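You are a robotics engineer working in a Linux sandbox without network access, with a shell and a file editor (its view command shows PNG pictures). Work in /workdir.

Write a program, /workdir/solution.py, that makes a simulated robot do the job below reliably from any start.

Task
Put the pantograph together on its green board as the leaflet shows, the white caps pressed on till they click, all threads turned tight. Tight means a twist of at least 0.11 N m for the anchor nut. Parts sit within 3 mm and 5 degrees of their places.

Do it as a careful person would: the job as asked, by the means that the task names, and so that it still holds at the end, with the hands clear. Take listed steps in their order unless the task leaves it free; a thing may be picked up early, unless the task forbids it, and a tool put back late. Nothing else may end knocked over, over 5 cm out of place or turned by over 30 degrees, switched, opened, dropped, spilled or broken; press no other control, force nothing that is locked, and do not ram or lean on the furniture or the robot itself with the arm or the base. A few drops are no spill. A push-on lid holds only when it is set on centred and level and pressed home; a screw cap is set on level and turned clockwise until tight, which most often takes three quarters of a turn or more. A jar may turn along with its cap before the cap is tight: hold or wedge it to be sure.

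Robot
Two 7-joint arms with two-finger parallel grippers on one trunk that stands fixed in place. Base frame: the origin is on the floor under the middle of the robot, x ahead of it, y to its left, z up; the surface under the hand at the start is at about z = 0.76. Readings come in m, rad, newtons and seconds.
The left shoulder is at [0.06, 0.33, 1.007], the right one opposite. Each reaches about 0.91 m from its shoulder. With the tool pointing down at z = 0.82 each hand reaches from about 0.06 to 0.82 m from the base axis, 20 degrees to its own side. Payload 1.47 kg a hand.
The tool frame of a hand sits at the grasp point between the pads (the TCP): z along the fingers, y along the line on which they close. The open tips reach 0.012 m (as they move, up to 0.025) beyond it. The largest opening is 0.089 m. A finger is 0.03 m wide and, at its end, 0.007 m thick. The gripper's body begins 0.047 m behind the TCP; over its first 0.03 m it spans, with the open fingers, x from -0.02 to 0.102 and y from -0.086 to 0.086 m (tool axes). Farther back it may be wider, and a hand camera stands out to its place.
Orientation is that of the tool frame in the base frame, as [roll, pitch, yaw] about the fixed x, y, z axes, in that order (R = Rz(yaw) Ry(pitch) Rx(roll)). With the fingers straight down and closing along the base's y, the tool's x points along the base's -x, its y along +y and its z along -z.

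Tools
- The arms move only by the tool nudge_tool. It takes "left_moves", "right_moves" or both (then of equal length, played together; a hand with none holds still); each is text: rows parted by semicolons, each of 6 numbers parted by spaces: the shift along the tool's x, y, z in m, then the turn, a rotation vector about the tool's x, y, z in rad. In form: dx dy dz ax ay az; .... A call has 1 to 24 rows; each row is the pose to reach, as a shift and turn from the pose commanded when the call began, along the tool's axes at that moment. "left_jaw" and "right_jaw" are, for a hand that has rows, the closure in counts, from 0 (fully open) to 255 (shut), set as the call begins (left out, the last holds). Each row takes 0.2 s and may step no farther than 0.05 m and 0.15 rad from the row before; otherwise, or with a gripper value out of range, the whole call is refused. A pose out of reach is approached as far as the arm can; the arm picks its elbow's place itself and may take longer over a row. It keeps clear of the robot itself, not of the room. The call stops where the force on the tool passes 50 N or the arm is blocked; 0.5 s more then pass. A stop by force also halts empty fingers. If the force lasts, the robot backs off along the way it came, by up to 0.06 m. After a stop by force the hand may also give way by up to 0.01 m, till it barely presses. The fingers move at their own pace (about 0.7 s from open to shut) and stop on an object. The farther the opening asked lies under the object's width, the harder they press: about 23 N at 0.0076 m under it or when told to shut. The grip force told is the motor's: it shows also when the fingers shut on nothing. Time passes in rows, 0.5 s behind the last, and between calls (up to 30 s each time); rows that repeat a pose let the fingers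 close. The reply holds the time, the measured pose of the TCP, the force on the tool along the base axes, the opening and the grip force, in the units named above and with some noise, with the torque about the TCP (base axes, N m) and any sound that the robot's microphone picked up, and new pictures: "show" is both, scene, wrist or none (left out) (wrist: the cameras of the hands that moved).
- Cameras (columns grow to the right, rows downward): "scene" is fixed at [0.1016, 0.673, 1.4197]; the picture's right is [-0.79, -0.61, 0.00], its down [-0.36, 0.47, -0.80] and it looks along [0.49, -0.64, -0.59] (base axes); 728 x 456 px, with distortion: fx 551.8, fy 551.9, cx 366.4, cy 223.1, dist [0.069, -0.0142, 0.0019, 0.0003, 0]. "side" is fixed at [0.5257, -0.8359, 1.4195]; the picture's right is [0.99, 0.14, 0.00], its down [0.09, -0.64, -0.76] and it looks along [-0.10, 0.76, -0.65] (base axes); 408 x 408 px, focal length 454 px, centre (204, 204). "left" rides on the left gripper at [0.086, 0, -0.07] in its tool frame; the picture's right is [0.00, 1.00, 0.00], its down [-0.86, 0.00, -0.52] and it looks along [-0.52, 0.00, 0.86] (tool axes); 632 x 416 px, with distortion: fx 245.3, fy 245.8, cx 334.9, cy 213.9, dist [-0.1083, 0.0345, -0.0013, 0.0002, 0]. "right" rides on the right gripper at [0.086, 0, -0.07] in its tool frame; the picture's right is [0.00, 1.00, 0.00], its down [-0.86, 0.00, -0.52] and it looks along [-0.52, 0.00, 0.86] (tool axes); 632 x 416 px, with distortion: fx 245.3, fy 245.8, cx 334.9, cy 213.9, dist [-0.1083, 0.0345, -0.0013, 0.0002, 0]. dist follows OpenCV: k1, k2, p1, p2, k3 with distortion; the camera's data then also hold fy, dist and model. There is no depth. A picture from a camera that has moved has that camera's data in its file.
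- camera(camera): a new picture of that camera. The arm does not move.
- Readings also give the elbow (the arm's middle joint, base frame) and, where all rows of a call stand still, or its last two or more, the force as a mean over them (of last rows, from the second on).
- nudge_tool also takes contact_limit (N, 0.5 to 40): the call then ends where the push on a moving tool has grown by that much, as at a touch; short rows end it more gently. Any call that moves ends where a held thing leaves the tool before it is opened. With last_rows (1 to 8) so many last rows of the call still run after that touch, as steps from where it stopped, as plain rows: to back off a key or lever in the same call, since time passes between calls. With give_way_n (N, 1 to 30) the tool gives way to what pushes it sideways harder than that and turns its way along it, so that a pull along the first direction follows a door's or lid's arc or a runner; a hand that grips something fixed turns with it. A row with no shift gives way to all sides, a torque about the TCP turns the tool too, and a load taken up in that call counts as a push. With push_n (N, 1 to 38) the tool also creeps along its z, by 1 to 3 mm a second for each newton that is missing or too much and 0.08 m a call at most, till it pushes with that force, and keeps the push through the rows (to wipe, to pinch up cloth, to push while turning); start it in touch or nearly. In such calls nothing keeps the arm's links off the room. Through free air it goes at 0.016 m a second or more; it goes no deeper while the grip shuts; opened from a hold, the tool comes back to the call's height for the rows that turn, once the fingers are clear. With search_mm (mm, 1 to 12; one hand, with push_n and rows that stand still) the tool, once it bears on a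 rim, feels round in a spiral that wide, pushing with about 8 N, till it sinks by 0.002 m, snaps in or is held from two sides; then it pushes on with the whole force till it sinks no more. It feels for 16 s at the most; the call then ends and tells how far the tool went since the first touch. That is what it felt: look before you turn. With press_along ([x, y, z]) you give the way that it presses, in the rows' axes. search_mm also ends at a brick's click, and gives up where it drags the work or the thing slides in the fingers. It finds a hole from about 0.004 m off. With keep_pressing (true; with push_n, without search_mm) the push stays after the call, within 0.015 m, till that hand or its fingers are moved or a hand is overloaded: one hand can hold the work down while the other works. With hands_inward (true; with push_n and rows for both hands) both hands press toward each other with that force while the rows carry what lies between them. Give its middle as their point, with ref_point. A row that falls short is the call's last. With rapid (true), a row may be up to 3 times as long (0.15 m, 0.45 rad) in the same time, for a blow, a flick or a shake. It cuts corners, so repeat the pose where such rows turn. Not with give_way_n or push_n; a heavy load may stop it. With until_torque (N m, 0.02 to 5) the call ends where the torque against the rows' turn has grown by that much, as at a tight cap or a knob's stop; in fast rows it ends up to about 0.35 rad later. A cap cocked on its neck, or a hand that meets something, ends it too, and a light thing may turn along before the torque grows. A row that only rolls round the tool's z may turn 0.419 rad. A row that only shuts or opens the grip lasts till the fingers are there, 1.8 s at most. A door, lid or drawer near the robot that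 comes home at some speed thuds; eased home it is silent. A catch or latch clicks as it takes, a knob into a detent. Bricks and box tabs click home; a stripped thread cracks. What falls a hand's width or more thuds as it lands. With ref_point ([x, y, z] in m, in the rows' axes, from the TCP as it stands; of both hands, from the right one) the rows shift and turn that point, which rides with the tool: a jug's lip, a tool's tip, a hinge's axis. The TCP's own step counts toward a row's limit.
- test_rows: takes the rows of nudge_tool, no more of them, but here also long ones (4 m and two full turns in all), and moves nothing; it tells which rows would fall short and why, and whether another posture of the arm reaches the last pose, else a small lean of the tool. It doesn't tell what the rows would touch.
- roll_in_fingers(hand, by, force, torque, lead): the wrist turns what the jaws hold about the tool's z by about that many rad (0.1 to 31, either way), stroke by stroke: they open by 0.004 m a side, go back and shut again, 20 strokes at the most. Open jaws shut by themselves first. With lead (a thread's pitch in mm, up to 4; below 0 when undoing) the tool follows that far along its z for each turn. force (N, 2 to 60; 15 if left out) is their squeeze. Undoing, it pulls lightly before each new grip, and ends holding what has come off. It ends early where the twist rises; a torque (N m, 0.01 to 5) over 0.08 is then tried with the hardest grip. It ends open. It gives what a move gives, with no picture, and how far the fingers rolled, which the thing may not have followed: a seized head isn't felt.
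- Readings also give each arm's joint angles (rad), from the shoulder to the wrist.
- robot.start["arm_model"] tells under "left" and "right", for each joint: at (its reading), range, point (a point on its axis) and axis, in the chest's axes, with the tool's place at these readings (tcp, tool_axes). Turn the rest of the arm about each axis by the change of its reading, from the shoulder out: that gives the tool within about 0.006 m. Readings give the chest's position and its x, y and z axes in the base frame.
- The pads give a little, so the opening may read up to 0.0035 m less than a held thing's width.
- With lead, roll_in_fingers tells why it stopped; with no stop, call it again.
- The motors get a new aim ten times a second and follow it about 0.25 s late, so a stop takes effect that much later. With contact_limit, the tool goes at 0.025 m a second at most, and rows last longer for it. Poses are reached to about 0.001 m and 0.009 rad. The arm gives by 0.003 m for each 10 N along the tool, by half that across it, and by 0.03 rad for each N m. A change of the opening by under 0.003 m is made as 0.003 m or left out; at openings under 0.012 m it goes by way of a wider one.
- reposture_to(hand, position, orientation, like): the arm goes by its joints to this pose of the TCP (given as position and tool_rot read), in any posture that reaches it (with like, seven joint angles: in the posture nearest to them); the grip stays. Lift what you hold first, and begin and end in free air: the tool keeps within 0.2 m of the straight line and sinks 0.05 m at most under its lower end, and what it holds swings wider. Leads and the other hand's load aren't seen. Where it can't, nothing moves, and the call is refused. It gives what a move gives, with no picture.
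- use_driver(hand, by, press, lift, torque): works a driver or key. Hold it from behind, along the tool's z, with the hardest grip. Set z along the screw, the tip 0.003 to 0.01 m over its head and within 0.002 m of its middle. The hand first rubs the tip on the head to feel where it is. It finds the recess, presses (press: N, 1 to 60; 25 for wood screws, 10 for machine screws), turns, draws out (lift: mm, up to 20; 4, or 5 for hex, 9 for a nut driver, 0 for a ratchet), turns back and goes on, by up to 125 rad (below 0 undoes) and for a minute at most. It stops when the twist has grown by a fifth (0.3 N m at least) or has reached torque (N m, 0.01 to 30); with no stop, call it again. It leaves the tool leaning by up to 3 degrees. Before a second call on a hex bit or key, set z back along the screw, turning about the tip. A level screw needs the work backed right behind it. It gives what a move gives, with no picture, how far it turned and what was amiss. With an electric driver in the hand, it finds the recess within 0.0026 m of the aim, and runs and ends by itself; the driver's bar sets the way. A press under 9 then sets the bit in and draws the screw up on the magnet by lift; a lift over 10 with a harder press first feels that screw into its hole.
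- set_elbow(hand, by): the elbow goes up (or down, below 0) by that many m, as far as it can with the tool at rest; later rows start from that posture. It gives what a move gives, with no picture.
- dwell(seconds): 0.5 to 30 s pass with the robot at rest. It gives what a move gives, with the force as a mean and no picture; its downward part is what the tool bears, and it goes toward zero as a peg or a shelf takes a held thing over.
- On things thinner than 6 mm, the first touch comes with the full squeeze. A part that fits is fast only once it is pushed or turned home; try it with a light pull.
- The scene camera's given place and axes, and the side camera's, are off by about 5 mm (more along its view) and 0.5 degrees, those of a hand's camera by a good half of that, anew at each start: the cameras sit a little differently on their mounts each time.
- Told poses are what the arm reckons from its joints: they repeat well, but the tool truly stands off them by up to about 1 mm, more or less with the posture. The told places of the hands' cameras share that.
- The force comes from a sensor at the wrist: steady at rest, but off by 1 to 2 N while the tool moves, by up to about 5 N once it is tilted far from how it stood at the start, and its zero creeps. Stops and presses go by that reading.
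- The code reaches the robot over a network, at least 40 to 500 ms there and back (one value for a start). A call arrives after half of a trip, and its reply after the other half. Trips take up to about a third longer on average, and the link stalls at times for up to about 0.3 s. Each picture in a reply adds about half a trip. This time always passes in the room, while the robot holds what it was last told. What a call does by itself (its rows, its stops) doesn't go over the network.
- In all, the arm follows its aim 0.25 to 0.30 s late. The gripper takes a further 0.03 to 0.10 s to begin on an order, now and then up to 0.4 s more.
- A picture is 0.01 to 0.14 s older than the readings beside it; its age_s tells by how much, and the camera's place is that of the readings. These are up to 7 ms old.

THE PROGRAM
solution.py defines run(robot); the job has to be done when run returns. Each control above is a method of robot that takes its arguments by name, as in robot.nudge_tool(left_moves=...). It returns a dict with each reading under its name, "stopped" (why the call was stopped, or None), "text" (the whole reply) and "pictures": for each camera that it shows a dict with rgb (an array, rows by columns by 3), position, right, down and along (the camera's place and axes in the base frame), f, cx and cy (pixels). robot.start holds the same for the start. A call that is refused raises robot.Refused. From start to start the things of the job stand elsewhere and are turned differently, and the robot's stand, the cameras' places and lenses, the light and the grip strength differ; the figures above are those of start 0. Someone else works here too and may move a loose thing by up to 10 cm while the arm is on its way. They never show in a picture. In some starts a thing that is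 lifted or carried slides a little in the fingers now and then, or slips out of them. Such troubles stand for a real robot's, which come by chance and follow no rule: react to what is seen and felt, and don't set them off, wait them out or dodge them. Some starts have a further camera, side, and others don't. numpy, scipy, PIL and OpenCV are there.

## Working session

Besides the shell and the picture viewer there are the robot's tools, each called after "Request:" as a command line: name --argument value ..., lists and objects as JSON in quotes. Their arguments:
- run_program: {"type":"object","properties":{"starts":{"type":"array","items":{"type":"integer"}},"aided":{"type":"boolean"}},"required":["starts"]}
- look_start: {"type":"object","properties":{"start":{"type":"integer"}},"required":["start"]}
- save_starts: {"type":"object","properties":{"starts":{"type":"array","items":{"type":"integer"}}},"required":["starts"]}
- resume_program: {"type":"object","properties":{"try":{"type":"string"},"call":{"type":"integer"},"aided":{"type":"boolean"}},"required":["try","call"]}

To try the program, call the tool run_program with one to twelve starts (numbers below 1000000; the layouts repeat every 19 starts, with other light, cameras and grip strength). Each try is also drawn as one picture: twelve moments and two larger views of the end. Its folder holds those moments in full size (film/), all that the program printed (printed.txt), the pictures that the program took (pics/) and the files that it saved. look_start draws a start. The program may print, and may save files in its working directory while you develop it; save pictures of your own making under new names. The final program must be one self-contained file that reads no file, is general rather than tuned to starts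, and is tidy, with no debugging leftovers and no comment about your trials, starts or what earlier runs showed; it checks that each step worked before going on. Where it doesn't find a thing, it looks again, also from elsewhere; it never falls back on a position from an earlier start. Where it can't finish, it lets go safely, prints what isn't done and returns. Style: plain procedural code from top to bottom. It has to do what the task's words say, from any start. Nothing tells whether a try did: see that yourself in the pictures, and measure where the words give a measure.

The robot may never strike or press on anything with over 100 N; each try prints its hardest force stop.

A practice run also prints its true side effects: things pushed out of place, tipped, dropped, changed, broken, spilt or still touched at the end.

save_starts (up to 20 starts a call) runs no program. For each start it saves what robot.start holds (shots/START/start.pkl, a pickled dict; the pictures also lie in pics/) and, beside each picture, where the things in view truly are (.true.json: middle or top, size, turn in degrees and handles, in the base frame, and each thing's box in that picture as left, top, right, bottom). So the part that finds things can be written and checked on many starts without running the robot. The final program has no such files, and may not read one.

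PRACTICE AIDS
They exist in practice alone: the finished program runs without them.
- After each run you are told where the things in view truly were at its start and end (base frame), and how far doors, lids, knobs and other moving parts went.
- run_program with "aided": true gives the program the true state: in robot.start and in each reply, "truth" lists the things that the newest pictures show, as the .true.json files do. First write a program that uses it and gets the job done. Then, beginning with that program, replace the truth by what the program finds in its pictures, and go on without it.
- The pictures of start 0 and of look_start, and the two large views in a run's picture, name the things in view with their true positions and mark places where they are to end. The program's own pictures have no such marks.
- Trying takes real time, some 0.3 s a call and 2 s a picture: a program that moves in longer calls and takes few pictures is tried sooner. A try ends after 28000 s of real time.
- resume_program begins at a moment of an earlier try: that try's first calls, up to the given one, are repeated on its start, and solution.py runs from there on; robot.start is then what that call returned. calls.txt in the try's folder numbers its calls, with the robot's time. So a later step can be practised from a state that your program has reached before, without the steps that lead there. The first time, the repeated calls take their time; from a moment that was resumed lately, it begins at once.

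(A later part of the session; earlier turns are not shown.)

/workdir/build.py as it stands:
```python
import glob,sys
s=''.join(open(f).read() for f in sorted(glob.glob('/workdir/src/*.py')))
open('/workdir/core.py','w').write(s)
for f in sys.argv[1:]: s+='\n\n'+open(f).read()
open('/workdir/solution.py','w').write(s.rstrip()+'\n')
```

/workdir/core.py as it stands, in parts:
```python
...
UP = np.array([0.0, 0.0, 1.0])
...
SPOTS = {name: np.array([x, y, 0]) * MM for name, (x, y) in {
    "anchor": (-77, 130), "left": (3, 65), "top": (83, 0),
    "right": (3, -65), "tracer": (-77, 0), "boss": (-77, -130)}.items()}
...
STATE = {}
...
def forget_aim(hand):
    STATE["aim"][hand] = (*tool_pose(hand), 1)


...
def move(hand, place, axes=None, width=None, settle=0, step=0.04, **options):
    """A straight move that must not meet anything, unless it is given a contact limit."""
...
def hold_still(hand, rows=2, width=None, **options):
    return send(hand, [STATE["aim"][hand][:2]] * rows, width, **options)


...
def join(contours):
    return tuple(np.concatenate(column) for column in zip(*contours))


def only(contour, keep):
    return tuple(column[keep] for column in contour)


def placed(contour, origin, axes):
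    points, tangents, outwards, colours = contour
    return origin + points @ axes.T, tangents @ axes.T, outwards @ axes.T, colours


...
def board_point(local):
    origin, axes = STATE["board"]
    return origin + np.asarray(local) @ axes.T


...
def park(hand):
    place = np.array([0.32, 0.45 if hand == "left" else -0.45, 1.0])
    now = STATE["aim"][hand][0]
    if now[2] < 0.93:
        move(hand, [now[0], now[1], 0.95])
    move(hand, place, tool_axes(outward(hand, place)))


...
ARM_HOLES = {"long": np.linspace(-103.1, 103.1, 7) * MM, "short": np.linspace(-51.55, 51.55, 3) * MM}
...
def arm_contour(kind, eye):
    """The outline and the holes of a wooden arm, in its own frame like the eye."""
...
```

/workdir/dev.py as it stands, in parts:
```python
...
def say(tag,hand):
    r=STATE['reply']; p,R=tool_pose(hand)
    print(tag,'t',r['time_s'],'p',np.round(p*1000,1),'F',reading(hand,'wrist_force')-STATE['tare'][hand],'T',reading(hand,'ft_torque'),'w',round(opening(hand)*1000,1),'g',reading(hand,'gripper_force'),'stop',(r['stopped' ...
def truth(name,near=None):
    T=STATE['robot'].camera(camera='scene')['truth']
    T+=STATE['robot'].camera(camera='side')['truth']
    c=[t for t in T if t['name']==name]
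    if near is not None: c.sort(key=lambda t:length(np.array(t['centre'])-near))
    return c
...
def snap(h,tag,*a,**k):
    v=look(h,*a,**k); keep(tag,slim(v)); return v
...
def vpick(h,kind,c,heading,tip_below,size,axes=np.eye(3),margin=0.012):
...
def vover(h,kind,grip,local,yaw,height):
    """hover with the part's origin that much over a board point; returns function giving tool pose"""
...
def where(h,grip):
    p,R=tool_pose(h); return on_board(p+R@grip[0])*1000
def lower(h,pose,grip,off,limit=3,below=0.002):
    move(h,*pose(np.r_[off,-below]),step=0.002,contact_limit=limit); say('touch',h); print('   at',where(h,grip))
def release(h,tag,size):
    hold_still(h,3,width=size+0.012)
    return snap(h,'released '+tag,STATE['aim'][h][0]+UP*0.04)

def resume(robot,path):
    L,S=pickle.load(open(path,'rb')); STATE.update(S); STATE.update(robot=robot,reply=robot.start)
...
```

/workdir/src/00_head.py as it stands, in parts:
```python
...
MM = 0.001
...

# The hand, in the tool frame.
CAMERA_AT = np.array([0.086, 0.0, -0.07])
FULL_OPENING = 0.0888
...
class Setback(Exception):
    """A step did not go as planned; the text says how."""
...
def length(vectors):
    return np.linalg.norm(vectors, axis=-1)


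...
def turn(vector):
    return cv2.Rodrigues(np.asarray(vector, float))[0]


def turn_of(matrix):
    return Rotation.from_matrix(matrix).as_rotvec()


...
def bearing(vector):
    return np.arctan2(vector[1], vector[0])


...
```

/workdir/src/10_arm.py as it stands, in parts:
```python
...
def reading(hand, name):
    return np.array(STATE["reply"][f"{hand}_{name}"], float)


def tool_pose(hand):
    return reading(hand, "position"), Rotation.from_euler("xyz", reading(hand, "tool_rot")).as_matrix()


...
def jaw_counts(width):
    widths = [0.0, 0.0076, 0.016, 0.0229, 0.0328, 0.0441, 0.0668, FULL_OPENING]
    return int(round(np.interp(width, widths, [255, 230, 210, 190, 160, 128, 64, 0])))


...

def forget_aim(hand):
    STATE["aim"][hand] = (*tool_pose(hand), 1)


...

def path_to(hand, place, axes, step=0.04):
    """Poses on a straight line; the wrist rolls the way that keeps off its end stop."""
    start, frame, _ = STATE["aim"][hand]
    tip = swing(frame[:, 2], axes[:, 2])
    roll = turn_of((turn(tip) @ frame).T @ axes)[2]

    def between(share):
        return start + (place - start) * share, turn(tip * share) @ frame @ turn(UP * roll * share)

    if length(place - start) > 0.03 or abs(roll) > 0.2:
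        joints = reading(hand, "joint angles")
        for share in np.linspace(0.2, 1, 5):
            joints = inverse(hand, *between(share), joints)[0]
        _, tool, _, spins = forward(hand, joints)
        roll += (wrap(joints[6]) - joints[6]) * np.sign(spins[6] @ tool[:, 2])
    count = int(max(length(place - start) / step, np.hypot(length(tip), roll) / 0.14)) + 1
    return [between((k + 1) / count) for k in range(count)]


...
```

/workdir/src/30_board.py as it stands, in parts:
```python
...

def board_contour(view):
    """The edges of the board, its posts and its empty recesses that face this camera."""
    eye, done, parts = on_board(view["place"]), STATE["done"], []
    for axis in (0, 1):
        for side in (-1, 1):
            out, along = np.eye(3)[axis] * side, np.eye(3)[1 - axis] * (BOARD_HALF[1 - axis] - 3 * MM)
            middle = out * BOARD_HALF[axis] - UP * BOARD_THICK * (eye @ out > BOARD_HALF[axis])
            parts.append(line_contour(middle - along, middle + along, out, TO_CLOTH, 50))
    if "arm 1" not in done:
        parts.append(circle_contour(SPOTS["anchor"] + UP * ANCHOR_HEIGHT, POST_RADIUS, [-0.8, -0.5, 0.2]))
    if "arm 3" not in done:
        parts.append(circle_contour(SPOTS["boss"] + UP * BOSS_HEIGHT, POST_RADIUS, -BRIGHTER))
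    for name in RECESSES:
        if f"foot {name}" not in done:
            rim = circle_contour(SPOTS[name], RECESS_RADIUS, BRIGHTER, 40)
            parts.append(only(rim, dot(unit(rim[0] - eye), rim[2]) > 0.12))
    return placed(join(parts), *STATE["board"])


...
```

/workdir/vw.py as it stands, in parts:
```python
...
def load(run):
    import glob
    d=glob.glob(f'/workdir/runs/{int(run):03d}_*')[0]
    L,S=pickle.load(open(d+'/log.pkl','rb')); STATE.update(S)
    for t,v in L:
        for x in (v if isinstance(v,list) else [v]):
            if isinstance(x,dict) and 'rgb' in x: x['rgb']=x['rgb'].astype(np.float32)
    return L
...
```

Request:
run_program --starts '[25]' --aided true

```text
start 25: the program ran to its end; ended at 314 s after 157 calls; force stops 0; side effects: none; picture: runs/013_start25/film.png
truly, at the start (base frame, m): setting board middle [0.534, 0.022, 0.778], turned -94.0 degrees; pivot foot middle [0.566, -0.225, 0.782], turned -91.0 degrees; pivot foot middle [0.445, -0.207, 0.782], turned 34.0 degrees; pivot foot middle [0.622, -0.366, 0.782], turned -74.0 degrees; tracer foot middle [0.466, -0.323, 0.782], turned -130.0 degrees; long arm middle [0.511, 0.405, 0.776], turned 0.0 degrees; long arm middle [0.51, 0.355, 0.776], turned 0.0 degrees; short arm middle [0.51, 0.305, 0.776], turned 0.0 degrees; short arm middle [0.51, 0.255, 0.776], turned 0.0 degrees; lead holder middle [0.584, -0.342, 0.773], turned -24.0 degrees; ring weight middle [0.396, -0.315, 0.771], turned 80.0 degrees; pivot cap middle [0.526, -0.252, 0.772], turned 113.0 degrees; pivot cap middle [0.392, -0.237, 0.772], turned 55.0 degrees; pivot cap middle [0.671, -0.253, 0.766], turned 169.0 degrees; pivot cap middle [0.565, -0.175, 0.772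], turned 28.0 degrees; anchor nut middle [0.494, -0.207, 0.772], turned -172.0 degrees
truly, at the end (base frame, m): setting board middle [0.534, 0.022, 0.778], turned -94.0 degrees; pivot foot middle [0.617, 0.017, 0.783], turned -89.0 degrees; pivot foot middle [0.542, 0.086, 0.783], turned 34.0 degrees; pivot foot middle [0.533, -0.043, 0.783], turned -74.0 degrees; tracer foot middle [0.457, 0.027, 0.783], turned -129.0 degrees; long arm middle [0.542, 0.087, 0.783], turned -43.0 degrees; long arm middle [0.533, -0.042, 0.789], turned 35.0 degrees; short arm middle [0.495, -0.007, 0.783], turned -43.0 degrees; short arm middle [0.499, 0.057, 0.788], turned 35.0 degrees; lead holder middle [0.584, -0.342, 0.773], turned -24.0 degrees; ring weight middle [0.396, -0.315, 0.771], turned 80.0 degrees; pivot cap middle [0.526, -0.252, 0.772], turned 113.0 degrees; pivot cap middle [0.392, -0.237, 0.772], turned 55.0 degrees; pivot cap middle [0.671, -0.253, 0.766], turned 169.0 degrees; pivot cap middle [0.565, -0.175, 0.772], turned 28.0 degrees; anchor nut middle [0.494, -0.207, 0.772], turned -172.0 degrees
 236.7 p [509.3 305.4 796. ] F [0.1 0.2 0. ] T [0.01 0.07 0.  ] w 16.1 g 28.3 stop  []
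   in hand [ 0.15  0.23 18.86] 0.8974358974358975
   lifted [ 0.14  0.27 18.88] [ 0.12 -1.05 -0.35] 0.8846153846153846
   board (np.float64(0.8516129032258064), np.float64(0.0001005043949652882)) [ 0.5   0.66 -0.35] [0.55 0.19 1.49]
   board (np.float64(0.8669064748201439), np.float64(7.272944330789496e-05)) [-0.03  0.04  0.14] [-0.14  1.01  0.48]
touch t 250.6 p [495.2  -6.7 803.2] F [-0.1  0.1  0.9] T [-0.02  0.01  0.01] w 16.1 g 28.0 stop stopped in row 12 (left hand): the force on the tool changed by as much as was asked; the  []
   at [-36.58 -32.48  12.12]
1 {'name': 'short arm', 'centre': [0.496, -0.008, 0.783], 'size': [0.123, 0.016, 0.005], 'yaw': -43.0, 'tilt': 0, 'foot_top_z': [0.781, 0.786]}
long seen [0.03 0.45 0.37] 0.9823529411764705
gripped t 265.1 p [508.9 355.9 796. ] F [ 0.2 -0.1 -0.1] T [0.03 0.09 0.  ] w 16.1 g 28.3 stop  []
   in hand [ 0.51  0.24 18.69] 1.0
   lifted [ 0.38  0.23 18.97] [ 0.31 -3.18 -0.43] 0.9694656488549618
   board (np.float64(0.6521739130434783), np.float64(0.00033502500521825044)) [-0.05  0.15  0.6 ] [-0.3  -1.24  1.03]
   board (np.float64(0.6807511737089202), np.float64(0.00027952954466069376)) [ 0.03 -0.04 -0.04] [ 0.62  0.16 -0.45]
touch t 279.1 p [532.  -42.1 810.8] F [ 0.1 -0.1  0.5] T [0.   0.06 0.  ] w 16.1 g 28.3 stop stopped in row 10 (left hand): the force on the tool changed by as much as was asked; the  []
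   at [  3.06 -65.03  19.16]
2 {'name': 'long arm', 'centre': [0.533, -0.042, 0.789], 'size': [0.226, 0.016, 0.005], 'yaw': 35.0, 'tilt': 0, 'foot_top_z': [0.786, 0.791]}
short seen [-0.67  0.4   0.19] 0.9344262295081968
gripped t 292.1 p [509.2 255.5 796.2] F [0.1 0.1 0.1] T [ 0.    0.07 -0.01] w 16.1 g 28.4 stop  []
   in hand [ 0.04  0.27 18.8 ] 0.8974358974358975
   lifted [ 0.19  0.31 18.6 ] [ 0.    2.3  -0.57] 0.8333333333333334
   board (np.float64(0.8571428571428571), np.float64(0.0001255951534114752)) [ 0.1  -1.02 -0.41] [0.88 0.21 1.08]
   board (np.float64(0.8469387755102041), np.float64(9.601766847195667e-05)) [ 0.   -0.21  0.16] [ 0.93  0.34 -0.48]
touch t 305.1 p [499.   56.8 808.8] F [-0.1  0.1  0.5] T [0.   0.03 0.02] w 16.1 g 27.9 stop stopped in row 10 (left hand): the force on the tool changed by as much as was asked; the  []
   at [-37.05  32.44  17.65]
3 {'name': 'short arm', 'centre': [0.499, 0.057, 0.788], 'size': [0.123, 0.016, 0.005], 'yaw': 35.0, 'tilt': 0, 'foot_top_z': [0.786, 0.791]}
```

```bash
cd /workdir && sed 's/np.float64//g' runs/013_start25/printed.txt | grep -v "   board\|^gripped" | cut -c1-130 | head -44; tail -1 runs/013_start25/calls.txt
```

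```text
left ((0.8609467455621301), (2.997017007382381e-05)) [ 1.53 -2.18  1.51  1.3  -5.19 -1.7 ] [533.68  22.72 772.  ] [ -2.05   0.45 -
right ((0.8788025108643167), (2.905749805352547e-05)) [ 4.2   1.77 -2.28 -3.21 -0.69 -0.43] [532.99  22.12 772.  ] [ -2.14   0.86 
foot seen [-0.86  1.17 -0.11] 0.73258466
   in hand [-0.46  0.07 24.01] 0.56566817
   lifted [-0.43  0.05 24.02] [0.01 0.05 0.07] 0.6085049
touch t 93.4 p [616.6  16.3 802. ] F [0.2 0.3 0.7] T [ 0.02 -0.06  0.01] w 22.0 g 28.2 stop stopped in row 5 (right hand): the for
   at [83.43  0.49  5.89]
give t 96.3 p [616.4  16.7 797.8] F [-1.1 -0.1  3.8] T [-0.01 -0.04  0.01] w 22.0 g 27.6 stop  []
   at [83.21  0.87  1.69]
top {'name': 'pivot foot', 'centre': [0.617, 0.016, 0.783], 'size': [0.022, 0.022, 0.032], 'yaw': -91.0, 'tilt': 0, 'foot_top_z': 
foot seen [-0.75  0.13 -0.18] 0.76502985
   in hand [ 0.1   0.05 24.92] 0.5529277
   lifted [ 0.25  0.06 24.93] [-0.04 -0.09 -0.19] 0.554849
touch t 124.2 p [541.1  86.5 798. ] F [-0.3 -0.1  2.3] T [ 0.04 -0.04  0.02] w 22.0 g 28.1 stop  []
   at [ 3.62 65.05  0.84]
give t 127.1 p [541.2  86.6 798. ] F [-1.1 -0.6  4.1] T [ 0.01 -0.02  0.01] w 22.0 g 28.3 stop  []
   at [ 3.69 65.14  0.84]
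left {'name': 'pivot foot', 'centre': [0.542, 0.087, 0.783], 'size': [0.022, 0.022, 0.032], 'yaw': 34.0, 'tilt': 0, 'foot_top_z': 
foot seen [-0.63  0.18 -0.15] 0.6752861
   in hand [ 1.03  0.13 23.76] 0.5553221
   lifted [ 1.15  0.12 23.76] [-0.02 -0.07  0.03] 0.597023
touch t 156.9 p [530.8 -43.3 797. ] F [-0.6  0.2  0.5] T [ 0.   -0.03  0.03] w 21.7 g 28.5 stop stopped in row 6 (right hand): the
   at [  3.29 -65.22   1.18]
give t 159.7 p [530.9 -43.2 797. ] F [-0.3 -0.8  3.5] T [-0.03 -0.02  0.03] w 21.7 g 27.9 stop  []
   at [  3.43 -65.11   1.19]
right {'name': 'pivot foot', 'centre': [0.532, -0.043, 0.783], 'size': [0.022, 0.022, 0.032], 'yaw': -74.0, 'tilt': 0, 'foot_top_z
tracer seen [-0.57  0.22 -0.1 ] 0.72878873
   in hand [ 0.53  0.09 24.21] 0.6441495
   lifted [-1.24 -0.   24.21] [-0.05  0.02  0.07] 0.67760587
touch t 186.3 p [457.5  27.9 802.1] F [-0.4  0.1  0.1] T [ 0.02 -0.08  0.01] w 21.7 g 28.0 stop stopped in row 5 (right hand): the
   at [-77.     0.08   5.74]
give t 189.2 p [457.   27.4 801.6] F [-1.   0.3  2.6] T [ 0.03 -0.09  0.01] w 21.7 g 27.8 stop  []
   at [-77.43  -0.41   5.24]
tracer {'name': 'tracer foot', 'centre': [0.457, 0.028, 0.783], 'size': [0.022, 0.022, 0.032], 'yaw': -129.0, 'tilt': 0, 'foot_top
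long seen [-0.83  0.21  0.56] 0.9882352941176471
   in hand [-0.07  0.25 18.75] 1.0
   lifted [-0.14  0.25 18.88] [ 0.09 -1.36  0.14] 0.9770992366412213
touch t 223.0 p [540.7  87.  806.1] F [0.2 0.1 0.3] T [0.   0.03 0.  ] w 16.1 g 28.0 stop stopped in row 11 (left hand): the force
   at [ 2.3  64.97 14.93]
0 {'name': 'long arm', 'centre': [0.541, 0.086, 0.783], 'size': [0.226, 0.016, 0.005], 'yaw': -43.0, 'tilt': 0, 'foot_top_z': [0.7
short seen [-0.63  0.3   0.11] 1.0
   in hand [ 0.15  0.23 18.86] 0.8974358974358975
   lifted [ 0.14  0.27 18.88] [ 0.12 -1.05 -0.35] 0.8846153846153846
touch t 250.6 p [495.2  -6.7 803.2] F [-0.1  0.1  0.9] T [-0.02  0.01  0.01] w 16.1 g 28.0 stop stopped in row 12 (left hand): the
157 314.2 s nudge_tool
```

```bash
cd /workdir && cat > x.py <<'E'
def main(robot):
    resume(robot,'/workdir/runs/013_start25/log.pkl')
    h='right'
    for name,c,z,hd,off in (('top',(0.526,-0.252),0.766,-np.pi/2,(0,0)),('left',(0.392,-0.237),0.766,0.5,(0.001,0)),('right',(0.671,-0.253),0.760,0,(0,0.002)),('tracer',(0.565,-0.175),0.766,0.3,(0.0,0.0))):
        grip=vpick(h,'cap',(*c,z+0.0065),hd,0.0045,0.018)
        pose=vover(h,'cap',grip,SPOTS[name]+UP*(0.0192+0.0065),None,0.011)
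        lower(h,pose,grip,off)
        if name=='tracer':
            for lim in (6,12,20):
                move(h,*pose(np.r_[0,0,-0.008]),step=0.001,contact_limit=lim); say('press',h); print('   at',where(h,grip))
        else:
          hold_still(h,8,push_n=4,give_way_n=1); say('give',h); print('   at',where(h,grip))
          for f in (8,12,16,20,26):
            hold_still(h,5,push_n=f); say(f'push {f}',h); print('   at',where(h,grip))
        v=release(h,'cap '+name,0.018)
        print(name,truth('pivot cap',board_point(SPOTS[name]))[0])
    grip=vpick(h,'nut',(0.494,-0.207,0.7745),0.3,0.0035,0.022)
    pose=vover(h,'nut',grip,SPOTS['anchor']+UP*(0.014+0.0085),None,0.015)
    lower(h,pose,grip,(0,0))
    hold_still(h,8,push_n=3,give_way_n=1); say('give',h); print('   at',where(h,grip))
    snap(h,'nut on')
    for k in range(4):
        STATE['reply']=robot.roll_in_fingers(hand=h,by=12,lead=0.8,torque=0.16); forget_aim(h); say('roll',h); print('   at',where(h,grip), truth('anchor nut')[0])
        snap(h,'rolled')
        if 'no stop' not in STATE['reply']['text'] and k: break
    v=release(h,'nut',0.022)
    park(h)
E
python3 build.py dev.py x.py
```

```text
(no output)
```

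Request:
resume_program --try "013_start25" --call 157 --aided true

```text
start 25: the program crashed; ended at 354 s after 19 calls; force stops 0; side effects: none; picture: runs/014_start25/film.png
truly, at the start (base frame, m): setting board middle [0.534, 0.022, 0.778], turned -94.0 degrees; pivot foot middle [0.566, -0.225, 0.782], turned -91.0 degrees; pivot foot middle [0.445, -0.207, 0.782], turned 34.0 degrees; pivot foot middle [0.622, -0.366, 0.782], turned -74.0 degrees; tracer foot middle [0.466, -0.323, 0.782], turned -130.0 degrees; long arm middle [0.511, 0.405, 0.776], turned 0.0 degrees; long arm middle [0.51, 0.355, 0.776], turned 0.0 degrees; short arm middle [0.51, 0.305, 0.776], turned 0.0 degrees; short arm middle [0.51, 0.255, 0.776], turned 0.0 degrees; lead holder middle [0.584, -0.342, 0.773], turned -24.0 degrees; ring weight middle [0.396, -0.315, 0.771], turned 80.0 degrees; pivot cap middle [0.526, -0.252, 0.772], turned 113.0 degrees; pivot cap middle [0.392, -0.237, 0.772], turned 55.0 degrees; pivot cap middle [0.671, -0.253, 0.766], turned 169.0 degrees; pivot cap middle [0.565, -0.175, 0.772], turned 28.0 degrees; anchor nut middle [0.494, -0.207, 0.772], turned -172.0 degrees
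truly, at the end (base frame, m): setting board middle [0.534, 0.022, 0.778], turned -94.0 degrees; pivot foot middle [0.617, 0.016, 0.783], turned -90.0 degrees; pivot foot middle [0.542, 0.087, 0.783], turned 34.0 degrees; pivot foot middle [0.533, -0.043, 0.783], turned -73.0 degrees; tracer foot middle [0.458, 0.027, 0.783], turned -129.0 degrees; long arm middle [0.542, 0.086, 0.783], turned -43.0 degrees; long arm middle [0.533, -0.042, 0.789], turned 35.0 degrees; short arm middle [0.495, -0.007, 0.783], turned -43.0 degrees; short arm middle [0.5, 0.056, 0.788], turned 35.0 degrees; lead holder middle [0.584, -0.342, 0.773], turned -24.0 degrees; ring weight middle [0.396, -0.315, 0.771], turned 80.0 degrees; pivot cap middle [0.617, 0.016, 0.798], turned 112.0 degrees; pivot cap middle [0.392, -0.237, 0.772], turned 55.0 degrees; pivot cap middle [0.671, -0.253, 0.766], turned 169.0 degrees; pivot cap middle [0.565, -0.175, 0.772], turned 28.0 degrees; anchor nut middle [0.494, -0.207, 0.772], turned -172.0 degrees
cap seen [-0.58  0.7  -0.14] 0.9223329
gripped t 324.2 p [ 525.5 -252.   793.5] F [0.1 0.2 0. ] T [0. 0. 0.] w 18.0 g 27.8 stop  []
   in hand [-1.01  0.01 21.61] 0.94353306
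   lifted [-0.82 -0.22 21.63] [ 0.02 -0.05 -0.01] 0.8807537
   board (np.float64(0.8253968253968254), np.float64(0.0008055148442102146)) [-0.9   0.52  0.47] [-2.36 -0.78 -3.31]
   board (np.float64(0.8288288288288288), np.float64(0.0006757570072800822)) [-0.04 -1.46 -0.04] [ 0.47 -0.09 -0.42]
touch t 338.2 p [616.3  15.3 820. ] F [0.5 0.4 1.4] T [ 0.03  0.   -0.01] w 18.0 g 28.0 stop stopped in row 7 (right hand): the force on the tool changed by as much as was asked; the  []
   at [83.64  1.21 25.57]
give t 340.6 p [616.4  15.  819.9] F [0.5 1.2 3.6] T [0.05 0.02 0.  ] w 18.0 g 27.3 stop  []
   at [83.8   1.01 25.47]
push 8 t 342.4 p [617.   15.4 819.7] F [-0.4  0.3  7.2] T [0.04 0.05 0.  ] w 18.0 g 28.4 stop  []
   at [84.41  1.45 25.27]
push 12 t 344.3 p [617.6  15.7 819.6] F [-1.2 -0.1 12.1] T [0.   0.09 0.  ] w 18.0 g 28.0 stop  []
   at [85.07  1.84 25.17]
push 16 t 346.1 p [617.6  16.4 818.5] F [-3.7 -1.3 15.6] T [-0.01  0.14  0.  ] w 18.0 g 27.8 stop  ['heard: snap']
   at [84.98  2.52 24.07]
push 20 t 347.9 p [617.9  16.8 818.2] F [-5.7 -1.4 20.5] T [0.   0.19 0.  ] w 18.0 g 27.6 stop  []
   at [85.27  3.02 23.78]
push 26 t 349.8 p [618.2  17.5 816.3] F [-7.2 -2.2 25.6] T [-0.03  0.3   0.  ] w 18.0 g 27.4 stop  []
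   at [85.56  3.75 21.88]
Traceback (most recent call last):
  File "solution.py", line 752, in run
    try: main(robot)
         ~~~~^^^^^^^
  File "solution.py", line 770, in main
    v=release(h,'cap '+name,0.018)
  File "solution.py", line 747, in release
    return snap(h,'released '+tag,STATE['aim'][h][0]+UP*0.04)
  File "solution.py", line 695, in snap
    v=look(h,*a,**k); keep(tag,slim(v)); return v
  File "solution.py", line 403, in look
    reply = move(hand, place, axes, settle=3, show="wrist", **options)
  File "solution.py", line 243, in move
    reply = send(hand, batch, width, **{k: v for k, v in options.items() if k != "show" or not poses})
  File "solution.py", line 207, in send
    raise Setback(f"the {hand} hand fell short of a pose")
<run_path>.Setback: the right hand fell short of a pose
```

```bash
cd /workdir && sed 's/np.float64//g; s/ T \[[^]]*\]//; s/stopped in row/row/; s/(right hand): the force on the tool changed by as much as was asked; the//' runs/014_start25/printed.txt | grep -v "   board\|^gripped" | cut -c1-250 | paste -sd'\n' | sed ':a;N;$!ba;s/\n   at/ at/g' | head -60; tail -1 runs/014_start25/calls.txt
```

```text
cap seen [-0.58  0.7  -0.14] 0.9223329
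   in hand [-1.01  0.01 21.61] 0.94353306
   lifted [-0.82 -0.22 21.63] [ 0.02 -0.05 -0.01] 0.8807537
touch t 338.2 p [616.3  15.3 820. ] F [0.5 0.4 1.4] w 18.0 g 28.0 stop row 7   [] at [83.64  1.21 25.57]
give t 340.6 p [616.4  15.  819.9] F [0.5 1.2 3.6] w 18.0 g 27.3 stop  [] at [83.8   1.01 25.47]
push 8 t 342.4 p [617.   15.4 819.7] F [-0.4  0.3  7.2] w 18.0 g 28.4 stop  [] at [84.41  1.45 25.27]
push 12 t 344.3 p [617.6  15.7 819.6] F [-1.2 -0.1 12.1] w 18.0 g 28.0 stop  [] at [85.07  1.84 25.17]
push 16 t 346.1 p [617.6  16.4 818.5] F [-3.7 -1.3 15.6] w 18.0 g 27.8 stop  ['heard: snap'] at [84.98  2.52 24.07]
push 20 t 347.9 p [617.9  16.8 818.2] F [-5.7 -1.4 20.5] w 18.0 g 27.6 stop  [] at [85.27  3.02 23.78]
push 26 t 349.8 p [618.2  17.5 816.3] F [-7.2 -2.2 25.6] w 18.0 g 27.4 stop  [] at [85.56  3.75 21.88]
Traceback (most recent call last):
  File "solution.py", line 752, in run
    try: main(robot)
         ~~~~^^^^^^^
  File "solution.py", line 770, in main
    v=release(h,'cap '+name,0.018)
  File "solution.py", line 747, in release
    return snap(h,'released '+tag,STATE['aim'][h][0]+UP*0.04)
  File "solution.py", line 695, in snap
    v=look(h,*a,**k); keep(tag,slim(v)); return v
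  File "solution.py", line 403, in look
    reply = move(hand, place, axes, settle=3, show="wrist", **options)
  File "solution.py", line 243, in move
    reply = send(hand, batch, width, **{k: v for k, v in options.items() if k != "show" or not poses})
  File "solution.py", line 207, in send
    raise Setback(f"the {hand} hand fell short of a pose")
<run_path>.Setback: the right hand fell short of a pose
176 354.1 s nudge_tool
```

```bash
cd /workdir && python3 - <<'E'
s=open('src/10_arm.py').read()
a=s.index('def forget_aim'); b=s.index('def path_to')
s=s[:a]+'''def forget_aim(hand, count=1):
    STATE["aim"][hand] = (*tool_pose(hand), count)


def send(hand, poses, width=None, **options):
    """One call through a list of poses. The commanded pose, which the rows start from,
    is not told, so it is kept as a running mean of where the tool lands when it is free."""
    start, frame, count = STATE["aim"][hand]
    rows = [np.r_[(place - start) @ frame, turn_of(frame.T @ axes)] for place, axes in poses]
    options[f"{hand}_moves"] = "; ".join(" ".join(f"{v:.5f}" for v in row) for row in rows)
    if width is not None:
        options[f"{hand}_jaw"] = jaw_counts(width)
    reply = STATE["reply"] = STATE["robot"].nudge_tool(**options)
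    (place, axes), (landed, landed_axes) = poses[-1], tool_pose(hand)
    off, twist = landed - place, turn_of(landed_axes @ axes.T)
    free = length(reading(hand, "wrist_force") - STATE["tare"][hand]) < 2.5
    if "push_n" in options or count == 0:
        forget_aim(hand, int(free and "push_n" not in options))
    elif reply["stopped"]:
        forget_aim(hand)
    elif length(off) > 12 * MM or length(twist) > 0.08:
        forget_aim(hand)
        raise Setback(f"the {hand} hand fell short of a pose")
    else:
        moved, turned = free and length(rows[-1][:3]) > 3 * MM, free and length(rows[-1][3:]) > 0.03
        gain = 1 / (count + 1)
        STATE["aim"][hand] = (place + off * gain * moved, turn(twist * gain * turned) @ axes,
                              min(count + moved, 7))
    return reply


'''+s[b:]
open('src/10_arm.py','w').write(s)
s=open('src/00_head.py').read()
s=s.replace('''
# The hand, in the tool frame.''','''
# The leaflet's steps in order: the part, the spots it goes on, and the height of its middle.
STEPS = {"foot left": ("foot", ["left"], 2), "foot top": ("foot", ["top"], 2),
         "foot right": ("foot", ["right"], 2), "foot tracer": ("tracer", ["tracer"], 2),
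         "arm 1": ("long", ["anchor", "left", "top"], 11.5), "arm 2": ("short", ["tracer", "right"], 11.5),
         "arm 3": ("long", ["boss", "right", "top"], 16.7), "arm 4": ("short", ["tracer", "left"], 16.7),
         "cap left": ("cap", ["left"], 25.7), "cap top": ("cap", ["top"], 25.7),
         "cap right": ("cap", ["right"], 25.7), "cap tracer": ("cap", ["tracer"], 25.7),
         "nut": ("nut", ["anchor"], 22.5), "holder": ("holder", ["boss"], 27.7), "ring": ("ring", ["boss"], 41.7)}

# The hand, in the tool frame.''')
open('src/00_head.py','w').write(s)
s=open('src/30_board.py').read()
s=s.replace('''def board_contour(view):
    """The edges of the board, its posts and its empty recesses that face this camera."""''','''def local_seat(step):
    """The pose, in the board's frame, of the part that this step fits."""
    _, spots, height = STEPS[step]
    first, last = SPOTS[spots[0]], SPOTS[spots[-1]]
    return (first + last) / 2 + UP * height * MM, turn(UP * bearing(last - first))


def seat(step):
    origin, axes = local_seat(step)
    return board_point(origin), STATE["board"][1] @ axes


def board_contour(view):
    """The edges of the board, its posts, its empty recesses and its arms that face this camera."""''')
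s=s.replace('''    return placed(join(parts), *STATE["board"])
''','''    for step in done:
        if STEPS[step][0] in ARM_HOLES:
            origin, axes = local_seat(step)
            edges = placed(arm_contour(STEPS[step][0], (eye - origin) @ axes), origin, axes)
            nearest = np.min([length((edges[0] - spot)[:, :2]) for spot in SPOTS.values()], 0)
            parts.append(only(edges, nearest > 13 * MM))
    return placed(join(parts), *STATE["board"])
''')
open('src/30_board.py','w').write(s)
s=open('x.py').read()
s=s.replace("for f in (8,12,16,20,26):","for f in (10,12,14,16,18):").replace("0.5,(0.001,0)","0.5,(0.002,0)").replace("0,(0,0.002))","0,(0,0.003))")
s=s.replace("        print(name,truth('pivot cap',board_point(SPOTS[name]))[0])","        print(name,truth('pivot cap',board_point(SPOTS[name]))[0]['centre'])")
open('x.py','w').write(s)
E
cat > pr.sh <<'E'
sed 's/np.float64//g; s/ T \[[^]]*\]//; s/stopped in row/row/; s/([a-z]* hand): the force on the tool changed by as much as was asked; the//' runs/$(printf %03d $1)_*/printed.txt | grep -v "${2:-^gripped}" | cut -c1-${3:-250} | sed ':a;N;$!ba;s/\n   at/ at/g'; tail -1 runs/$(printf %03d $1)_*/calls.txt
E
python3 build.py dev.py x.py
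```

```text
(no output)
```

Request:
resume_program --try "013_start25" --call 157 --aided true

```text
start 25: the program crashed; ended at 354 s after 19 calls; force stops 0; side effects: none; picture: runs/015_start25/film.png
truly, at the start (base frame, m): setting board middle [0.534, 0.022, 0.778], turned -94.0 degrees; pivot foot middle [0.566, -0.225, 0.782], turned -91.0 degrees; pivot foot middle [0.445, -0.207, 0.782], turned 34.0 degrees; pivot foot middle [0.622, -0.366, 0.782], turned -74.0 degrees; tracer foot middle [0.466, -0.323, 0.782], turned -130.0 degrees; long arm middle [0.511, 0.405, 0.776], turned 0.0 degrees; long arm middle [0.51, 0.355, 0.776], turned 0.0 degrees; short arm middle [0.51, 0.305, 0.776], turned 0.0 degrees; short arm middle [0.51, 0.255, 0.776], turned 0.0 degrees; lead holder middle [0.584, -0.342, 0.773], turned -24.0 degrees; ring weight middle [0.396, -0.315, 0.771], turned 80.0 degrees; pivot cap middle [0.526, -0.252, 0.772], turned 113.0 degrees; pivot cap middle [0.392, -0.237, 0.772], turned 55.0 degrees; pivot cap middle [0.671, -0.253, 0.766], turned 169.0 degrees; pivot cap middle [0.565, -0.175, 0.772], turned 28.0 degrees; anchor nut middle [0.494, -0.207, 0.772], turned -172.0 degrees
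truly, at the end (base frame, m): setting board middle [0.534, 0.022, 0.778], turned -94.0 degrees; pivot foot middle [0.617, 0.017, 0.783], turned -90.0 degrees; pivot foot middle [0.542, 0.087, 0.783], turned 34.0 degrees; pivot foot middle [0.533, -0.043, 0.783], turned -73.0 degrees; tracer foot middle [0.458, 0.027, 0.783], turned -129.0 degrees; long arm middle [0.542, 0.087, 0.783], turned -43.0 degrees; long arm middle [0.533, -0.042, 0.789], turned 35.0 degrees; short arm middle [0.495, -0.007, 0.783], turned -43.0 degrees; short arm middle [0.5, 0.056, 0.788], turned 35.0 degrees; lead holder middle [0.584, -0.342, 0.773], turned -24.0 degrees; ring weight middle [0.396, -0.315, 0.771], turned 80.0 degrees; pivot cap middle [0.617, 0.017, 0.798], turned 113.0 degrees; pivot cap middle [0.392, -0.237, 0.772], turned 55.0 degrees; pivot cap middle [0.671, -0.253, 0.766], turned 169.0 degrees; pivot cap middle [0.565, -0.175, 0.772], turned 28.0 degrees; anchor nut middle [0.494, -0.207, 0.772], turned -172.0 degrees
cap seen [-0.62  0.97 -0.15] 0.8830539
gripped t 324.8 p [ 525.4 -251.4  792.9] F [-0.1  0.  -0.3] T [ 0.01 -0.01  0.  ] w 18.0 g 27.8 stop  []
   in hand [-0.31 -0.07 20.99] 0.84997576
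   lifted [-0.31 -0.25 21.02] [ 0.   -0.05  0.  ] 0.90884286
   board (np.float64(0.7562326869806094), np.float64(7.032815593432621e-05)) [-0.76  1.18 -0.11] [-4.69  0.05 -2.64]
   board (np.float64(0.773095623987034), np.float64(5.7535252532443176e-05)) [-0.16  0.1  -0.24] [-2.3   0.5   1.71]
touch t 337.8 p [617.1  16.8 819.4] F [ 0.  -0.1  1. ] T [-0.01  0.02  0.  ] w 18.0 g 27.9 stop stopped in row 7 (right hand): the force on the tool changed by as much as was asked; the  []
   at [84.57 -0.24 26.46]
give t 340.2 p [616.8  17.  819.3] F [ 0.1 -0.1  3. ] T [ 0.04 -0.01  0.  ] w 18.0 g 28.0 stop  []
   at [84.27 -0.01 26.36]
push 10 t 342.1 p [617.5  17.5 819.1] F [-1.6 -1.7  9.2] T [-0.04  0.05  0.  ] w 18.0 g 28.0 stop  []
   at [85.02  0.54 26.17]
push 12 t 343.9 p [617.9  17.8 818.9] F [-2.3 -2.4 12.3] T [-0.04  0.08  0.  ] w 18.0 g 28.1 stop  []
   at [85.3   0.82 25.97]
push 14 t 345.8 p [617.6  17.5 818. ] F [-3.2 -2.6 13.3] T [-0.04  0.11  0.01] w 18.0 g 28.1 stop  ['heard: snap']
   at [84.98  0.5  25.07]
push 16 t 347.6 p [617.8  17.8 818. ] F [-4.3 -3.5 15.6] T [-0.07  0.14  0.  ] w 18.0 g 27.9 stop  []
   at [85.16  0.81 25.07]
push 18 t 349.4 p [618.   18.  817.8] F [-5.2 -3.2 18.8] T [-0.05  0.18  0.  ] w 18.0 g 27.8 stop  []
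   at [85.38  1.09 24.87]
Traceback (most recent call last):
  File "solution.py", line 781, in run
    try: main(robot)
         ~~~~^^^^^^^
  File "solution.py", line 799, in main
    v=release(h,'cap '+name,0.018)
  File "solution.py", line 776, in release
    return snap(h,'released '+tag,STATE['aim'][h][0]+UP*0.04)
  File "solution.py", line 724, in snap
    v=look(h,*a,**k); keep(tag,slim(v)); return v
  File "solution.py", line 414, in look
    reply = move(hand, place, axes, settle=3, show="wrist", **options)
  File "solution.py", line 254, in move
    reply = send(hand, batch, width, **{k: v for k, v in options.items() if k != "show" or not poses})
  File "solution.py", line 219, in send
    raise Setback(f"the {hand} hand fell short of a pose")
<run_path>.Setback: the right hand fell short of a pose
```

```bash
cd /workdir && sh pr.sh 15 "^gripped\|in hand\|seen" | head -44
```

```text
   lifted [-0.31 -0.25 21.02] [ 0.   -0.05  0.  ] 0.90884286
   board ((0.7562326869806094), (7.032815593432621e-05)) [-0.76  1.18 -0.11] [-4.69  0.05 -2.64]
   board ((0.773095623987034), (5.7535252532443176e-05)) [-0.16  0.1  -0.24] [-2.3   0.5   1.71]
touch t 337.8 p [617.1  16.8 819.4] F [ 0.  -0.1  1. ] w 18.0 g 27.9 stop row 7   [] at [84.57 -0.24 26.46]
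give t 340.2 p [616.8  17.  819.3] F [ 0.1 -0.1  3. ] w 18.0 g 28.0 stop  [] at [84.27 -0.01 26.36]
push 10 t 342.1 p [617.5  17.5 819.1] F [-1.6 -1.7  9.2] w 18.0 g 28.0 stop  [] at [85.02  0.54 26.17]
push 12 t 343.9 p [617.9  17.8 818.9] F [-2.3 -2.4 12.3] w 18.0 g 28.1 stop  [] at [85.3   0.82 25.97]
push 14 t 345.8 p [617.6  17.5 818. ] F [-3.2 -2.6 13.3] w 18.0 g 28.1 stop  ['heard: snap'] at [84.98  0.5  25.07]
push 16 t 347.6 p [617.8  17.8 818. ] F [-4.3 -3.5 15.6] w 18.0 g 27.9 stop  [] at [85.16  0.81 25.07]
push 18 t 349.4 p [618.   18.  817.8] F [-5.2 -3.2 18.8] w 18.0 g 27.8 stop  [] at [85.38  1.09 24.87]
Traceback (most recent call last):
  File "solution.py", line 781, in run
    try: main(robot)
         ~~~~^^^^^^^
  File "solution.py", line 799, in main
    v=release(h,'cap '+name,0.018)
  File "solution.py", line 776, in release
    return snap(h,'released '+tag,STATE['aim'][h][0]+UP*0.04)
  File "solution.py", line 724, in snap
    v=look(h,*a,**k); keep(tag,slim(v)); return v
  File "solution.py", line 414, in look
    reply = move(hand, place, axes, settle=3, show="wrist", **options)
  File "solution.py", line 254, in move
    reply = send(hand, batch, width, **{k: v for k, v in options.items() if k != "show" or not poses})
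  File "solution.py", line 219, in send
    raise Setback(f"the {hand} hand fell short of a pose")
<run_path>.Setback: the right hand fell short of a pose
176 353.7 s nudge_tool
```

```bash
cd /workdir && python3 - <<'E'
import pickle
L,S=pickle.load(open('runs/015_start25/log.pkl','rb')); print(S['last']['text']); print(S['aim']['right'], S['tare'])
E
cat > x2.py <<'E'
def main(robot):
    resume(robot,'/workdir/runs/015_start25/log.pkl')
    h='right'; forget_aim(h); say('start',h); print(STATE['reply']['text'][-400:])
    hold_still(h,3); say('still',h)
    STATE['reply']=robot.nudge_tool(right_moves='0 0 0 0 0 0;0 0 0 0 0 0;0 0 0 0 0 0',right_jaw=165); say('open',h)
    STATE['reply']=robot.nudge_tool(right_moves='0 0 -0.02 0 0 0;0 0 -0.04 0 0 0;0 0 -0.04 0 0 0'); say('up',h)
E
python3 build.py dev.py x2.py
```

```text
time_s: 353.7
left_position: [0.3186, 0.4488, 1.0007]
left_tool_rot: [3.14, -0.005, 0.433]
left_wrist_force: [0.2, -0.1, -0.3]
left_mean force: [0.28, -0.08, -0.35]
left_ft_torque: [0.01, 0.02, 0.0]
left_grip_width: 0.0279
left_gripper_force: 0.1
left_joint angles: [-0.634, -0.689, 0.159, 2.531, 0.106, 1.29, -0.106]
left_elbow: [-0.0529, 0.237, 1.2659]
right_position: [0.6169, 0.0166, 0.845]
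right_tool_rot: [3.142, -0.004, -1.571]
right_wrist_force: [0.1, 0.1, 0.1]
right_mean force: [-0.08, 0.04, 0.26]
right_ft_torque: [-0.02, 0.02, 0.0]
right_grip_width: 0.0304
right_gripper_force: 0.1
right_joint angles: [0.702, 0.778, -0.215, 1.283, 0.166, 1.101, 2.042]
right_elbow: [0.2521, -0.1819, 1.18]
right joints allow a turn about the tool's z of: [1.222, -5.585]
chest position: [-0.0001, -0.0, 1.0071]
chest axes: [[1.0, 0.0, 0.0], [0.0, 1.0, 0.0], [0.0, 0.0, 1.0]]
(array([0.6169, 0.0166, 0.845 ]), array([[-2.03671574e-04, -9.99999897e-01,  4.06531700e-04],
       [-9.99991979e-01,  2.02043806e-04, -4.00007188e-03],
       [ 3.99998933e-03, -4.07343140e-04, -9.99991917e-01]]), 1) {'left': array([ 0.4,  0.1, -0.3]), 'right': array([-0.1,  0.1,  0.1])}
```

Request:
resume_program --try "015_start25" --call 174

```text
start 25: the program ran to its end; ended at 355 s after 3 calls; force stops 0; side effects: none; picture: runs/016_start25/film.png
truly, at the start (base frame, m): setting board middle [0.534, 0.022, 0.778], turned -94.0 degrees; pivot foot middle [0.566, -0.225, 0.782], turned -91.0 degrees; pivot foot middle [0.445, -0.207, 0.782], turned 34.0 degrees; pivot foot middle [0.622, -0.366, 0.782], turned -74.0 degrees; tracer foot middle [0.466, -0.323, 0.782], turned -130.0 degrees; long arm middle [0.511, 0.405, 0.776], turned 0.0 degrees; long arm middle [0.51, 0.355, 0.776], turned 0.0 degrees; short arm middle [0.51, 0.305, 0.776], turned 0.0 degrees; short arm middle [0.51, 0.255, 0.776], turned 0.0 degrees; lead holder middle [0.584, -0.342, 0.773], turned -24.0 degrees; ring weight middle [0.396, -0.315, 0.771], turned 80.0 degrees; pivot cap middle [0.526, -0.252, 0.772], turned 113.0 degrees; pivot cap middle [0.392, -0.237, 0.772],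 turned 55.0 degrees; pivot cap middle [0.671, -0.253, 0.766], turned 169.0 degrees; pivot cap middle [0.565, -0.175, 0.772], turned 28.0 degrees; anchor nut middle [0.494, -0.207, 0.772], turned -172.0 degrees
truly, at the end (base frame, m): setting board middle [0.534, 0.022, 0.778], turned -94.0 degrees; pivot foot middle [0.617, 0.017, 0.783], turned -90.0 degrees; pivot foot middle [0.542, 0.087, 0.783], turned 34.0 degrees; pivot foot middle [0.533, -0.043, 0.783], turned -73.0 degrees; tracer foot middle [0.458, 0.027, 0.783], turned -129.0 degrees; long arm middle [0.542, 0.087, 0.783], turned -43.0 degrees; long arm middle [0.533, -0.042, 0.789], turned 35.0 degrees; short arm middle [0.496, -0.007, 0.783], turned -43.0 degrees; short arm middle [0.5, 0.056, 0.788], turned 35.0 degrees; lead holder middle [0.584, -0.342, 0.773], turned -24.0 degrees; ring weight middle [0.396, -0.315, 0.771], turned 80.0 degrees; pivot cap middle [0.617, 0.017, 0.798], turned 113.0 degrees; pivot cap middle [0.392, -0.237, 0.772], turned 55.0 degrees; pivot cap middle [0.671, -0.253, 0.766], turned 169.0 degrees; pivot cap middle [0.565, -0.175, 0.772], turned 28.0 degrees; anchor nut middle [0.494, -0.207, 0.772], turned -172.0 degrees
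start t 349.4 p [617.8  18.2 817.6] F [-5.2 -3.2 18.8] T [-0.05  0.18  0.  ] w 18.0 g 28.2 stop  []
.77, -3.27, 17.59]
right_ft_torque: [-0.05, 0.18, 0.0]
right_grip_width: 0.018
right_gripper_force: 28.2
right_joint angles: [0.698, 0.813, -0.208, 1.306, 0.178, 1.035, 2.035]
right_elbow: [0.2571, -0.1791, 1.1711]
right joints allow a turn about the tool's z of: [1.222, -5.585]
chest position: [-0.0005, -0.0001, 1.0071]
chest axes: [[1.0, 0.0, 0.0005], [0.0, 1.0, 0.0001], [-0.0005, -0.0001, 1.0]]
still t 350.9 p [617.8  18.2 817.5] F [-5.1 -3.1 18.5] T [-0.05  0.21  0.  ] w 18.0 g 28.0 stop  []
open t 353.3 p [617.3  18.  818.1] F [-0.1 -0.2  0.1] T [ 0.03 -0.02  0.  ] w 31.6 g 0.0 stop  []
up t 354.7 p [616.9  16.7 845.4] F [ 0.1 -0.2  0.2] T [ 0.02  0.   -0.01] w 31.6 g 0.0 stop  []
```

```bash
cd /workdir && python3 - <<'E'
s=open('src/10_arm.py').read()
s=s.replace('''forget_aim(hand, int(free and "push_n" not in options))''','''forget_aim(hand, int(free and length(rows[-1][:3]) > 0.02))''')
open('src/10_arm.py','w').write(s)
s=open('x.py').read()
a=s.index("        if name=='tracer':"); b=s.index("        v=release(h,'cap '")
s=s[:a]+'''        if where(h,grip)[2]>28:
            hold_still(h,12,push_n=4,give_way_n=1); say('give',h); print('   at',where(h,grip))
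        if where(h,grip)[2]<28:
            move(h,tool_pose(h)[0]-UP*0.02,step=0.001,contact_limit=18); say('press',h); print('   at',where(h,grip))
        else:
            move(h,tool_pose(h)[0]+UP*0.025); lower(h,pose,grip,(0,0))
            move(h,tool_pose(h)[0]-UP*0.02,step=0.001,contact_limit=18); say('press',h); print('   at',where(h,grip))
'''+s[b:]
s=s.replace("0.3,(0.0,0.0))","0.3,(-0.0025,0.0))")
open('x.py','w').write(s)
E
python3 build.py dev.py x.py
```

```text
(no output)
```

Request:
resume_program --try "013_start25" --call 157 --aided true

```text
start 25: the program ran to its end; ended at 566 s after 90 calls; force stops 0; side effects: none; picture: runs/017_start25/film.png
truly, at the start (base frame, m): setting board middle [0.534, 0.022, 0.778], turned -94.0 degrees; pivot foot middle [0.566, -0.225, 0.782], turned -91.0 degrees; pivot foot middle [0.445, -0.207, 0.782], turned 34.0 degrees; pivot foot middle [0.622, -0.366, 0.782], turned -74.0 degrees; tracer foot middle [0.466, -0.323, 0.782], turned -130.0 degrees; long arm middle [0.511, 0.405, 0.776], turned 0.0 degrees; long arm middle [0.51, 0.355, 0.776], turned 0.0 degrees; short arm middle [0.51, 0.305, 0.776], turned 0.0 degrees; short arm middle [0.51, 0.255, 0.776], turned 0.0 degrees; lead holder middle [0.584, -0.342, 0.773], turned -24.0 degrees; ring weight middle [0.396, -0.315, 0.771], turned 80.0 degrees; pivot cap middle [0.526, -0.252, 0.772], turned 113.0 degrees; pivot cap middle [0.392, -0.237, 0.772], turned 55.0 degrees; pivot cap middle [0.671, -0.253, 0.766], turned 169.0 degrees; pivot cap middle [0.565, -0.175, 0.772], turned 28.0 degrees; anchor nut middle [0.494, -0.207, 0.772], turned -172.0 degrees
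truly, at the end (base frame, m): setting board middle [0.534, 0.022, 0.778], turned -94.0 degrees; pivot foot middle [0.617, 0.017, 0.783], turned -89.0 degrees; pivot foot middle [0.542, 0.087, 0.783], turned 33.0 degrees; pivot foot middle [0.533, -0.042, 0.783], turned -71.0 degrees; tracer foot middle [0.457, 0.028, 0.783], turned -130.0 degrees; long arm middle [0.542, 0.087, 0.783], turned -43.0 degrees; long arm middle [0.532, -0.042, 0.789], turned 35.0 degrees; short arm middle [0.495, -0.007, 0.783], turned -43.0 degrees; short arm middle [0.499, 0.057, 0.788], turned 35.0 degrees; lead holder middle [0.584, -0.342, 0.773], turned -24.0 degrees; ring weight middle [0.396, -0.315, 0.771], turned 80.0 degrees; pivot cap middle [0.617, 0.017, 0.798], turned 113.0 degrees; pivot cap middle [0.542, 0.087, 0.799], turned 46.0 degrees; pivot cap middle [0.533, -0.042, 0.798], turned 169.0 degrees; pivot cap middle [0.457, 0.028, 0.798], turned 30.0 degrees; anchor nut middle [0.466, 0.157, 0.794], turned -120.0 degrees
t hand): the force on the tool changed by as much as was asked; the ['heard: snap']
   at [  3.01 -64.76  24.52]
right [0.533, -0.043, 0.798]
cap seen [-1.09  0.04 -0.09] 0.9115787
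gripped t 418.7 p [ 563.8 -175.1  792.5] F [ 0.  -0.2  0.1] T [0.06 0.02 0.  ] w 17.7 g 28.1 stop  []
   in hand [-0.42 -0.01 20.66] 0.54429495
   lifted [-0.53 -0.02 20.68] [0.   0.09 0.11] 0.6664873
   board (np.float64(0.7637795275590551), np.float64(5.500562800212e-05)) [ 0.28 -0.35 -0.38] [ 0.25 -2.46 -1.46]
   board (np.float64(0.7375), np.float64(3.8967948381583845e-05)) [-0.04  0.14  0.17] [ 0.46 -0.67  0.54]
touch t 431.3 p [455.9  28.3 819.2] F [ 0.  -0.7  1. ] T [0.04 0.04 0.01] w 17.7 g 27.9 stop stopped in row 7 (right hand): the force on the tool changed by as much as was asked; the  []
   at [-78.43  -0.13  26.3 ]
press t 435.0 p [456.9  28.1 817.9] F [ 1.1 -0.1  1.3] T [ 0.02 -0.05  0.  ] w 17.7 g 28.0 stop stopped in row 14 (right hand): the force on the tool changed by as much as was asked; the ['heard: snap']
   at [-77.23  -0.18  24.99]
tracer [0.457, 0.028, 0.798]
nut seen [-1.47 -0.09 -0.17] 0.7871043
gripped t 447.9 p [ 492.1 -207.   795.7] F [ 0.   0.1 -0.2] T [0.01 0.02 0.  ] w 21.7 g 27.1 stop  []
   in hand [ 0.84  0.06 21.94] 0.8988036
   lifted [ 0.73 -0.07 21.97] [-0.01  0.13  0.02] 0.83456796
   board (np.float64(0.6997319034852547), np.float64(6.94245630789112e-05)) [-0.44 -0.47  0.  ] [ 3.24  0.94 -1.44]
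   board (np.float64(0.723404255319149), np.float64(4.8919407479059646e-05)) [0.04 0.14 0.03] [-0.71  1.21 -0.29]
touch t 461.1 p [465.2 156.9 820.6] F [ 0.4 -0.3  0. ] T [0.03 0.07 0.  ] w 21.7 g 27.9 stop stopped in row 8 (right hand): the force on the tool changed by as much as was asked; the  []
   at [-77.34 129.64  26.36]
give t 463.5 p [465.2 156.9 820.5] F [1.1 1.  2.5] T [0.   0.02 0.02] w 21.7 g 28.0 stop  []
   at [-77.3  129.66  26.26]
roll t 513.7 p [466.5 158.3 818.8] F [-0.2 -0.2 -0.1] T [0.01 0.01 0.02] w 32.5 g 0.2 stop  ['fingers rolled: 12.008', 'strokes: 6']
   at [-76.46 131.27  24.56] {'name': 'anchor nut', 'centre': [0.466, 0.158, 0.796], 'size': [0.022, 0.022, 0.012], 'yaw': -152.0, 'tilt': 0, 'foot_top_z': [0.79, 0.802]}
roll t 555.0 p [466.5 157.4 817.1] F [-0.2  0.   0.1] T [-0.02  0.    0.01] w 31.6 g 0.1 stop  ['fingers rolled: 12.008', 'strokes: 5']
   at [-76.84 129.18  22.87] {'name': 'anchor nut', 'centre': [0.466, 0.157, 0.794], 'size': [0.022, 0.022, 0.012], 'yaw': -120.0, 'tilt': 0, 'foot_top_z': [0.788, 0.8]}
```

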